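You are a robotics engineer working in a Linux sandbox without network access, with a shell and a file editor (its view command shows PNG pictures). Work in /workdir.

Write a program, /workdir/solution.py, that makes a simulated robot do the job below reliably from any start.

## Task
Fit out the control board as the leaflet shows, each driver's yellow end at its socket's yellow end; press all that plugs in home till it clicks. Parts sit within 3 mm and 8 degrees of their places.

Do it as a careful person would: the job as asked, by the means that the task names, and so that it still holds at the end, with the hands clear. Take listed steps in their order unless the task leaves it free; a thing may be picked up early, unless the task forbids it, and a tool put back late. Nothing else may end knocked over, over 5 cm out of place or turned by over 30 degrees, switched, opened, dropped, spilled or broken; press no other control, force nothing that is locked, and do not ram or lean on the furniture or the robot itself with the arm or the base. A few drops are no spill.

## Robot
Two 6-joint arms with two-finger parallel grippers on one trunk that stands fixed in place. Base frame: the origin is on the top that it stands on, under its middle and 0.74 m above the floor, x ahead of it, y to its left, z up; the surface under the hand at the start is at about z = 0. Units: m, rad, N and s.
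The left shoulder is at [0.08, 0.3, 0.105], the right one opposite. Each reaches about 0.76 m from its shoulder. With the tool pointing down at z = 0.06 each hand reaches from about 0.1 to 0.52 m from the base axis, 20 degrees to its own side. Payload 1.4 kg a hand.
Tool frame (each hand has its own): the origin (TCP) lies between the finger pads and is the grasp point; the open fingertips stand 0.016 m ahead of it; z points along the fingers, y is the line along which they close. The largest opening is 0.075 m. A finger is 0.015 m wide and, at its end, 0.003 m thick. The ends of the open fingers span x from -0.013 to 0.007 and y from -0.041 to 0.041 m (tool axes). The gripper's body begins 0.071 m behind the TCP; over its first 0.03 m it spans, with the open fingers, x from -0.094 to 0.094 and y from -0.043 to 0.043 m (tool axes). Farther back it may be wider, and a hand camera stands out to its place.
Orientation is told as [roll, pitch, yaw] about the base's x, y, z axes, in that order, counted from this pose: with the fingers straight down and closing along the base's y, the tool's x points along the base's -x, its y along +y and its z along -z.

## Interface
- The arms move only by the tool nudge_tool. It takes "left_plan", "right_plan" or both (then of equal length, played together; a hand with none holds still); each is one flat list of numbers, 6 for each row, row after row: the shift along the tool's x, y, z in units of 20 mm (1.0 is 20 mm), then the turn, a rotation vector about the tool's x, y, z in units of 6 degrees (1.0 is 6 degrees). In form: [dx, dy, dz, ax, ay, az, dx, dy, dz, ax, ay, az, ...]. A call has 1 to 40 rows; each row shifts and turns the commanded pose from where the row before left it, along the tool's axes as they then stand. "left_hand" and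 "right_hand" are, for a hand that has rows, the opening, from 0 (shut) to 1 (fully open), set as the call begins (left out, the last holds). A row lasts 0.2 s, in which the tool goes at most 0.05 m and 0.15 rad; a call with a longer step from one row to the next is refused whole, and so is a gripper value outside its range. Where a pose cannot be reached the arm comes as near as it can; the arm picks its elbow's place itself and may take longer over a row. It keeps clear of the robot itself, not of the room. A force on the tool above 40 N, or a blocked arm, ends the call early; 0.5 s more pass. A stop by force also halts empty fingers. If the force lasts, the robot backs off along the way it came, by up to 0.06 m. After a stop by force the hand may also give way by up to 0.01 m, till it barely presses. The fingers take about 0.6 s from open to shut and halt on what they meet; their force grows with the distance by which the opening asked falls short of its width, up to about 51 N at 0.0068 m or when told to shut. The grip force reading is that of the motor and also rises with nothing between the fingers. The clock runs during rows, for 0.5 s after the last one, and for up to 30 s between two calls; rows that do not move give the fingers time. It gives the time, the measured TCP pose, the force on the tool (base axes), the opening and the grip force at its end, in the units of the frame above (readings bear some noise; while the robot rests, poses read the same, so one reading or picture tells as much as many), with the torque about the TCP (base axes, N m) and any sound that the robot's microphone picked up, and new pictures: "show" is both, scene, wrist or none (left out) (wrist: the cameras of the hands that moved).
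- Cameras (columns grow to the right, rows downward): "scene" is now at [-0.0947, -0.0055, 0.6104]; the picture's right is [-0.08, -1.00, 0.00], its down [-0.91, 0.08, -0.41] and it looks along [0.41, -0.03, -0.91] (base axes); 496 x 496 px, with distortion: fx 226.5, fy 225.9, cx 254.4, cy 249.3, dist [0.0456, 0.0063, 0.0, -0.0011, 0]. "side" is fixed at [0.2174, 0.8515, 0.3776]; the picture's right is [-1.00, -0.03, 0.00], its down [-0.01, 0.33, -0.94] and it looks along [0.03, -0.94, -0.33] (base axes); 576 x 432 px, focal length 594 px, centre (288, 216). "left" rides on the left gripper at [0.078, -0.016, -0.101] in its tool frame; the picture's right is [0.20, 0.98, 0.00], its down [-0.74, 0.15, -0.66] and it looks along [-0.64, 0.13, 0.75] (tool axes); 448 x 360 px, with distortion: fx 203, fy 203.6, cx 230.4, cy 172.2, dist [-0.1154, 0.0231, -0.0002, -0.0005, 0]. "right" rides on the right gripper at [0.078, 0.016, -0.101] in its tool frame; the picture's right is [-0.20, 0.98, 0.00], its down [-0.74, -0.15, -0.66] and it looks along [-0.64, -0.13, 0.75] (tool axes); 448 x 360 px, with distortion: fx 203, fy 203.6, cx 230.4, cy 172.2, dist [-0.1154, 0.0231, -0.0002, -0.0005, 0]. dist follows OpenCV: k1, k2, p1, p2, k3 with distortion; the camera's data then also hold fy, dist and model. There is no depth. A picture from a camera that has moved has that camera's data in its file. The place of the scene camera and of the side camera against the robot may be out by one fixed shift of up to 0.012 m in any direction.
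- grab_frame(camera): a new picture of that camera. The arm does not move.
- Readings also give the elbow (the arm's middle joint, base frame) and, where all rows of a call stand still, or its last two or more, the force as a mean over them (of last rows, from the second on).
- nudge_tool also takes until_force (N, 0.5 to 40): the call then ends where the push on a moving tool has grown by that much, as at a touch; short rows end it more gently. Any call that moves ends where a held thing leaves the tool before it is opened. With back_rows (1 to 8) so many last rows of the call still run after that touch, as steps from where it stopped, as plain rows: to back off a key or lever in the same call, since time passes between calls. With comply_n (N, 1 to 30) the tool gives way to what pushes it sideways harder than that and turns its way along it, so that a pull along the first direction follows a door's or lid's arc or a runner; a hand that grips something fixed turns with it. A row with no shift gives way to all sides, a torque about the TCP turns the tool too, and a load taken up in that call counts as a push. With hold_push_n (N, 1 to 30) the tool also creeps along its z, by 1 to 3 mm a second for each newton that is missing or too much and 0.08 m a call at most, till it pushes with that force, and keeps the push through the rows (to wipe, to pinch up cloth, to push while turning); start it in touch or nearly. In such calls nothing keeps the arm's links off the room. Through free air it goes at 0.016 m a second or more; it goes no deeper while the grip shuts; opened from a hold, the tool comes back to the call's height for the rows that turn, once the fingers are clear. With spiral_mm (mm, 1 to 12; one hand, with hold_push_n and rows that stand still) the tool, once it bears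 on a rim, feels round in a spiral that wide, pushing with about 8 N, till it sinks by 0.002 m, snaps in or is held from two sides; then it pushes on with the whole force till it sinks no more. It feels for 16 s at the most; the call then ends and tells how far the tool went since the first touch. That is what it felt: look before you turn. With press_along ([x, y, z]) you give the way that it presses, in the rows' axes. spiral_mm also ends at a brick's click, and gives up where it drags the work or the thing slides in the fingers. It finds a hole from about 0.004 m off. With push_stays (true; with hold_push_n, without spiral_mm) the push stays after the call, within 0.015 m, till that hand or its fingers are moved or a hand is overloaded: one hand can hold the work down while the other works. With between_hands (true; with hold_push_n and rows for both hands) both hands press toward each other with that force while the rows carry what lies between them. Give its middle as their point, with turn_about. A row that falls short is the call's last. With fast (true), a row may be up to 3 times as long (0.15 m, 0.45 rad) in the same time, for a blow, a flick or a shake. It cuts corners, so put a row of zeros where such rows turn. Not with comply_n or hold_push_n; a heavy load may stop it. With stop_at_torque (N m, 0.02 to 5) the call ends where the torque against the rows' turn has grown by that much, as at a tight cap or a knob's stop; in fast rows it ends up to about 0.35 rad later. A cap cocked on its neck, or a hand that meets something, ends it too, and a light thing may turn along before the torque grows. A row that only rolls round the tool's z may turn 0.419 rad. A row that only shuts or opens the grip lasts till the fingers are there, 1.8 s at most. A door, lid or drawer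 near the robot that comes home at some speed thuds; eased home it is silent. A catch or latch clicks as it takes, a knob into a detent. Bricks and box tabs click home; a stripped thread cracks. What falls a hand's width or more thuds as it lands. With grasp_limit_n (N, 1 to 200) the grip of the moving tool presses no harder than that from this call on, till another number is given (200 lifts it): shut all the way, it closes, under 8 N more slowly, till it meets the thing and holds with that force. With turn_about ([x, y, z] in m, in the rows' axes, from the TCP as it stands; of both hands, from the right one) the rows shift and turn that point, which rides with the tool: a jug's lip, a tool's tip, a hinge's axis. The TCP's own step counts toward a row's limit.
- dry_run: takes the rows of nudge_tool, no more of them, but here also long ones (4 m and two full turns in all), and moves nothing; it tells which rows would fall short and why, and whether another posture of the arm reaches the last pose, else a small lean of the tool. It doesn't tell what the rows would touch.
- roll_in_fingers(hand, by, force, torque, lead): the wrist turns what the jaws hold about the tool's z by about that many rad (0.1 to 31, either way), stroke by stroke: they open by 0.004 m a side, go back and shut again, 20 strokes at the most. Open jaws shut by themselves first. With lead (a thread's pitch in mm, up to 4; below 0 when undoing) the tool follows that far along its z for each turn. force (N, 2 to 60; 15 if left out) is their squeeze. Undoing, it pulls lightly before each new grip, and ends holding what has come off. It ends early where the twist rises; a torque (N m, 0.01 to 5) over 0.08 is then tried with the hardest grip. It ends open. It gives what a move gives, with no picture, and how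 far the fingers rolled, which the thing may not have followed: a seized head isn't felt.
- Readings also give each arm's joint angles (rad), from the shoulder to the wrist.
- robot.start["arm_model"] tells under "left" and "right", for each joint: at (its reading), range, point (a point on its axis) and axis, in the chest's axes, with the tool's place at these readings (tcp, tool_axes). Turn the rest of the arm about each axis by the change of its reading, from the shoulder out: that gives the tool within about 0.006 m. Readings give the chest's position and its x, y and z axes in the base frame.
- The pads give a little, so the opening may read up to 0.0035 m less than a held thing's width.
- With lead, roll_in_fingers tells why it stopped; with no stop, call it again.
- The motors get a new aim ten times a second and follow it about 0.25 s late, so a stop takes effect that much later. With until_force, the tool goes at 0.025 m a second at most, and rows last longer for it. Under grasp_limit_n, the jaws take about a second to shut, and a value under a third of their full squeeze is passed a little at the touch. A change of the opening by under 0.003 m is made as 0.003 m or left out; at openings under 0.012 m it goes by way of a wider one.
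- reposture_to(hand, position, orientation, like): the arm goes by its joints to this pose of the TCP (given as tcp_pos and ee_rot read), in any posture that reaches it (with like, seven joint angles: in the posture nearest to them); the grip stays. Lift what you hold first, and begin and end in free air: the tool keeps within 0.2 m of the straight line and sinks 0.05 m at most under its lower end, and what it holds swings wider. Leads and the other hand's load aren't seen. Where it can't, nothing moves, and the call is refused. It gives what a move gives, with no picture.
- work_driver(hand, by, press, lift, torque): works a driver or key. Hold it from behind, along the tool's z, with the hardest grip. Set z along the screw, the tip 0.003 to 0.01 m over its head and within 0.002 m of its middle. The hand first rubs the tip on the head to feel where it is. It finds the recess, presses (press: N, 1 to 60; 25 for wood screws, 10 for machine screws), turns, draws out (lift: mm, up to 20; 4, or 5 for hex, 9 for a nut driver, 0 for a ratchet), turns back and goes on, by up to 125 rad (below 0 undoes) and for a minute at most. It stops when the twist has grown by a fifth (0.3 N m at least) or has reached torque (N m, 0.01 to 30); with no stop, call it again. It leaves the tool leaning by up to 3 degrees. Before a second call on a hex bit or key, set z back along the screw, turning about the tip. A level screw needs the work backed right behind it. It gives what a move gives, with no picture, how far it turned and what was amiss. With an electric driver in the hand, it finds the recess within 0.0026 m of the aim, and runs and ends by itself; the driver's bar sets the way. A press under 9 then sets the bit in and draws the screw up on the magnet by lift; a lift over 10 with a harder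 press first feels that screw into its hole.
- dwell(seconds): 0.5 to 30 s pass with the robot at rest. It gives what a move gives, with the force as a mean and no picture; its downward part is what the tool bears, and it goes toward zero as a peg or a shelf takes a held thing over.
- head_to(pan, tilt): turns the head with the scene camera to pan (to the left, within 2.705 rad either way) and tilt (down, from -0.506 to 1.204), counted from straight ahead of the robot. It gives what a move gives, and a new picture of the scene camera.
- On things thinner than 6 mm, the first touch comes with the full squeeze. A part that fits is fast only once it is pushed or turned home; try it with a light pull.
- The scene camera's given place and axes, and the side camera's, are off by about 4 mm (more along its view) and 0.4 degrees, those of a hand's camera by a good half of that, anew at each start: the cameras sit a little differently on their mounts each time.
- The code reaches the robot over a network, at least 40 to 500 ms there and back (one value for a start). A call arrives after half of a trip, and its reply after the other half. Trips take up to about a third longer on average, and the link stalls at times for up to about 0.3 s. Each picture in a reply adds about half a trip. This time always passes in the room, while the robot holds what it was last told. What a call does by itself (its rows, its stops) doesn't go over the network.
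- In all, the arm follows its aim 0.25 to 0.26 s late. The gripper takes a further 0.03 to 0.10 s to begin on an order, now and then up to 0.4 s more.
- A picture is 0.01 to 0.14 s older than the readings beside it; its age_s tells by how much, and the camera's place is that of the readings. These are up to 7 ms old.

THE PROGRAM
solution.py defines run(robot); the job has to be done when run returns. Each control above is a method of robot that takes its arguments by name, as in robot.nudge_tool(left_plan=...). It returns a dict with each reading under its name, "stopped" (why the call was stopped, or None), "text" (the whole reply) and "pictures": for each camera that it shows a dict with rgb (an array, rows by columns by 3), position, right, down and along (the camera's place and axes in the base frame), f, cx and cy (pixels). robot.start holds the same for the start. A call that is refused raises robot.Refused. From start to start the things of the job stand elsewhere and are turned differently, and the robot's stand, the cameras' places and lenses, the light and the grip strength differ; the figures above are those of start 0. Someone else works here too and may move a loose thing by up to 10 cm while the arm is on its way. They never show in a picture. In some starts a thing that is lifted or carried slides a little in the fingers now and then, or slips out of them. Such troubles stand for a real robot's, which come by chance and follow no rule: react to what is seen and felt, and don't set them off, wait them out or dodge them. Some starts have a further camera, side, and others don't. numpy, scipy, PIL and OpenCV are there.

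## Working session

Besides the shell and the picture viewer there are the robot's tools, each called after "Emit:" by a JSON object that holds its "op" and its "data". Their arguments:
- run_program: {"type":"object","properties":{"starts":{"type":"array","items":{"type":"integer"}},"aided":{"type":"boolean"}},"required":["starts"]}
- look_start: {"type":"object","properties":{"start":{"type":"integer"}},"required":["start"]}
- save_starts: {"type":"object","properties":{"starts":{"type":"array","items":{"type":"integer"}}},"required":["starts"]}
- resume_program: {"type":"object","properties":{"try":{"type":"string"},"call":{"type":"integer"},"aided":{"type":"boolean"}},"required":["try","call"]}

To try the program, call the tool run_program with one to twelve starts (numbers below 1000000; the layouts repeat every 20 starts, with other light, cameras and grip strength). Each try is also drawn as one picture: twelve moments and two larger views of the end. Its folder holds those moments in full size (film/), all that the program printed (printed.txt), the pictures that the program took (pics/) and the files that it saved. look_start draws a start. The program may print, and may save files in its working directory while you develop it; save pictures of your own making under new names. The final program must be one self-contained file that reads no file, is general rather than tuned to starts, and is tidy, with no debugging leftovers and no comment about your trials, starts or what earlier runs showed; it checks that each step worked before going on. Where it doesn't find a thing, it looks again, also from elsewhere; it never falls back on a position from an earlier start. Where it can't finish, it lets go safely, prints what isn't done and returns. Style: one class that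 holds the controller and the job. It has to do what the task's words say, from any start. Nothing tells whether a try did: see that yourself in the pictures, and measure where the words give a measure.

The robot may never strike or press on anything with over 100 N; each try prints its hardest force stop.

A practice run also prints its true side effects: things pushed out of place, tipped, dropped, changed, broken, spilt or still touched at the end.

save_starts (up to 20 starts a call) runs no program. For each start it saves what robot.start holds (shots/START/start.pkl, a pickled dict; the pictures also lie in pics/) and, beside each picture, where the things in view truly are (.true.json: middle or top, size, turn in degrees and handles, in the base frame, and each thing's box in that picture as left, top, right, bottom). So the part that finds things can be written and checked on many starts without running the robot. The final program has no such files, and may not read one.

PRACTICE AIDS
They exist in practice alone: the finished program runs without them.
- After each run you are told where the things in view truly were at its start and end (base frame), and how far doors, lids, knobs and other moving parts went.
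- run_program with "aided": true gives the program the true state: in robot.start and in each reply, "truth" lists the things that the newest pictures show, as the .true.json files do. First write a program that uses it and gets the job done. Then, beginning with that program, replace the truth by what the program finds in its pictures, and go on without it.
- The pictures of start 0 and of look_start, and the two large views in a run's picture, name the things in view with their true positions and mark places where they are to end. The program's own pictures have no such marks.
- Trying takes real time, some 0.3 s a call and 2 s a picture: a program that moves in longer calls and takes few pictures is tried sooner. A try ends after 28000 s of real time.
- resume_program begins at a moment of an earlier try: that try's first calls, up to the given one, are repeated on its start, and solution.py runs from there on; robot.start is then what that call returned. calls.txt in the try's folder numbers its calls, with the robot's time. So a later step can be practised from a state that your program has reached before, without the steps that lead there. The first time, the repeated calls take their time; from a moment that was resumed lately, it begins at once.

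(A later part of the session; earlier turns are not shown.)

View /workdir/v/a.png

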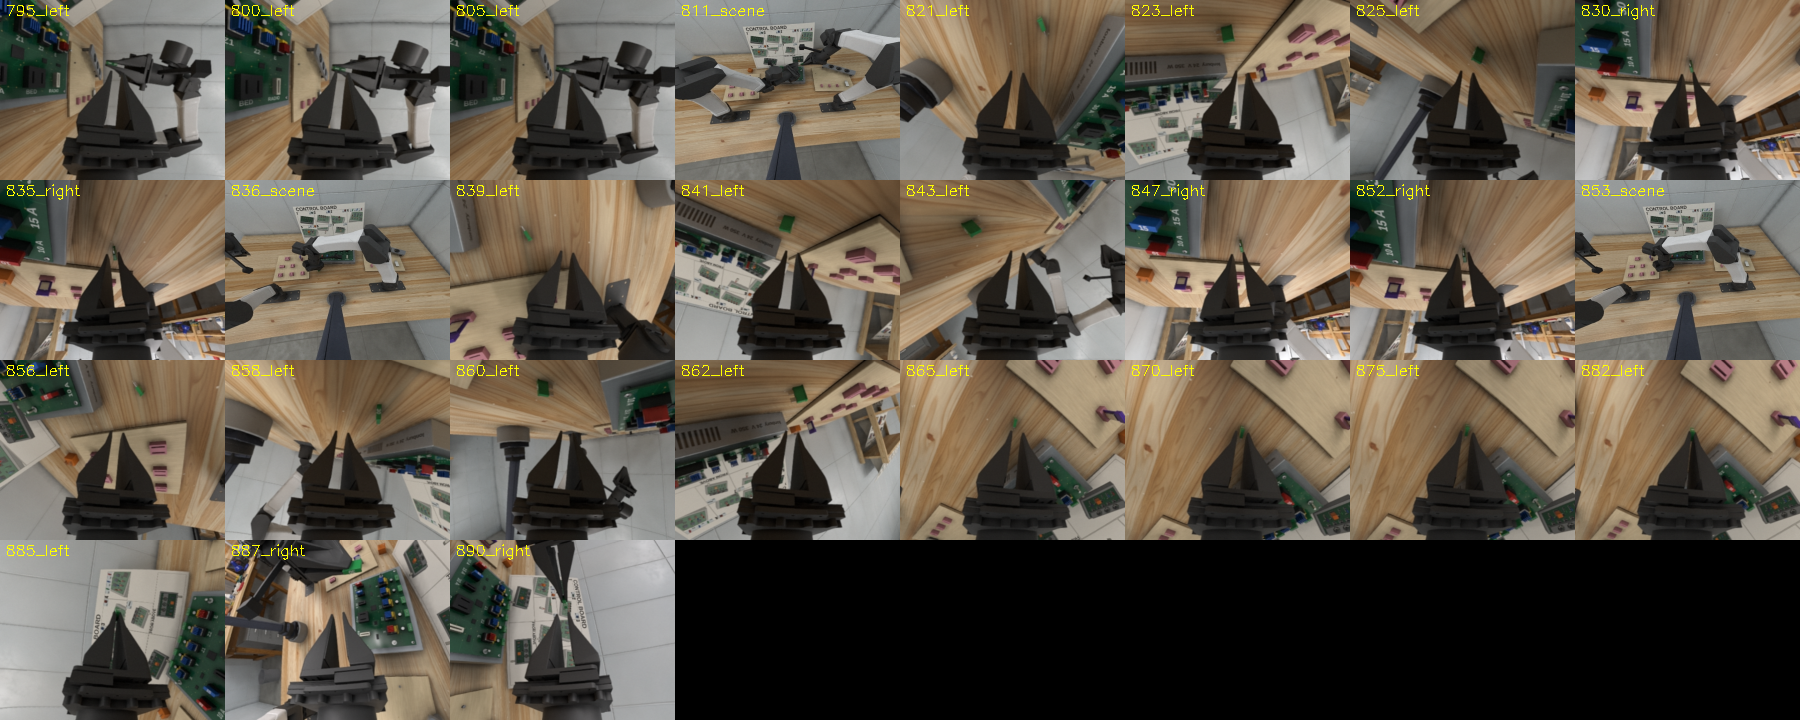

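View /workdir/v/b.png

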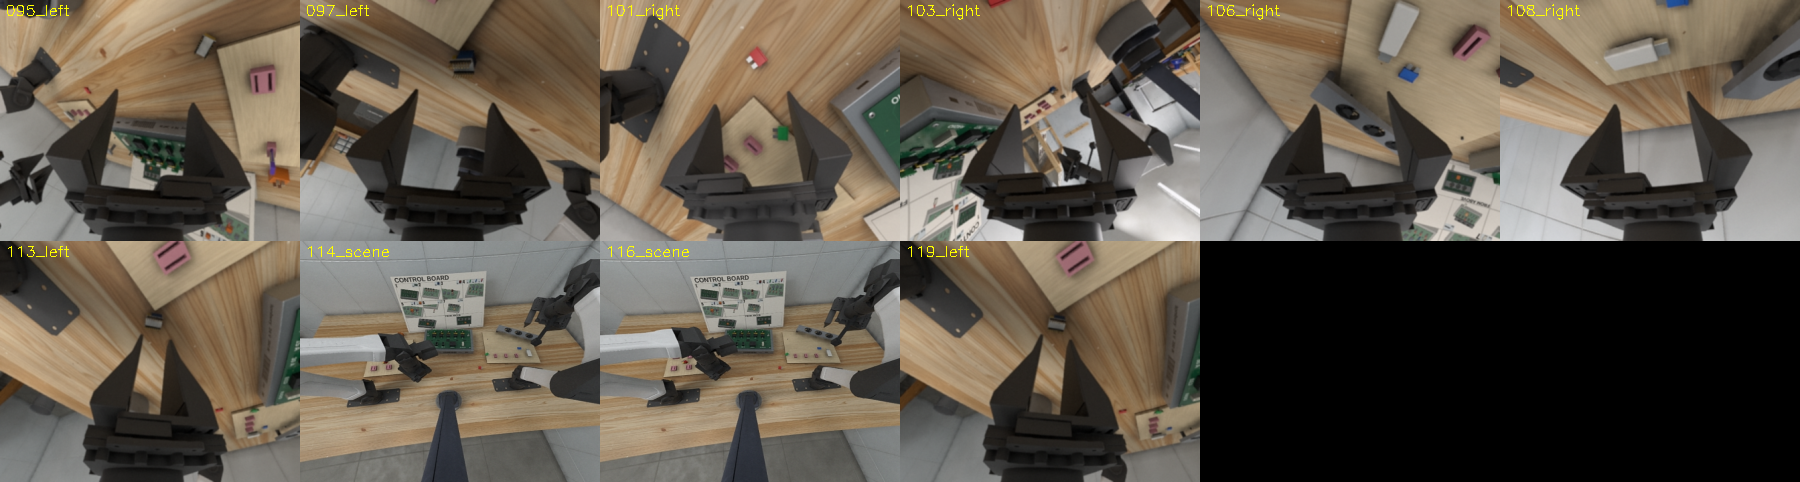

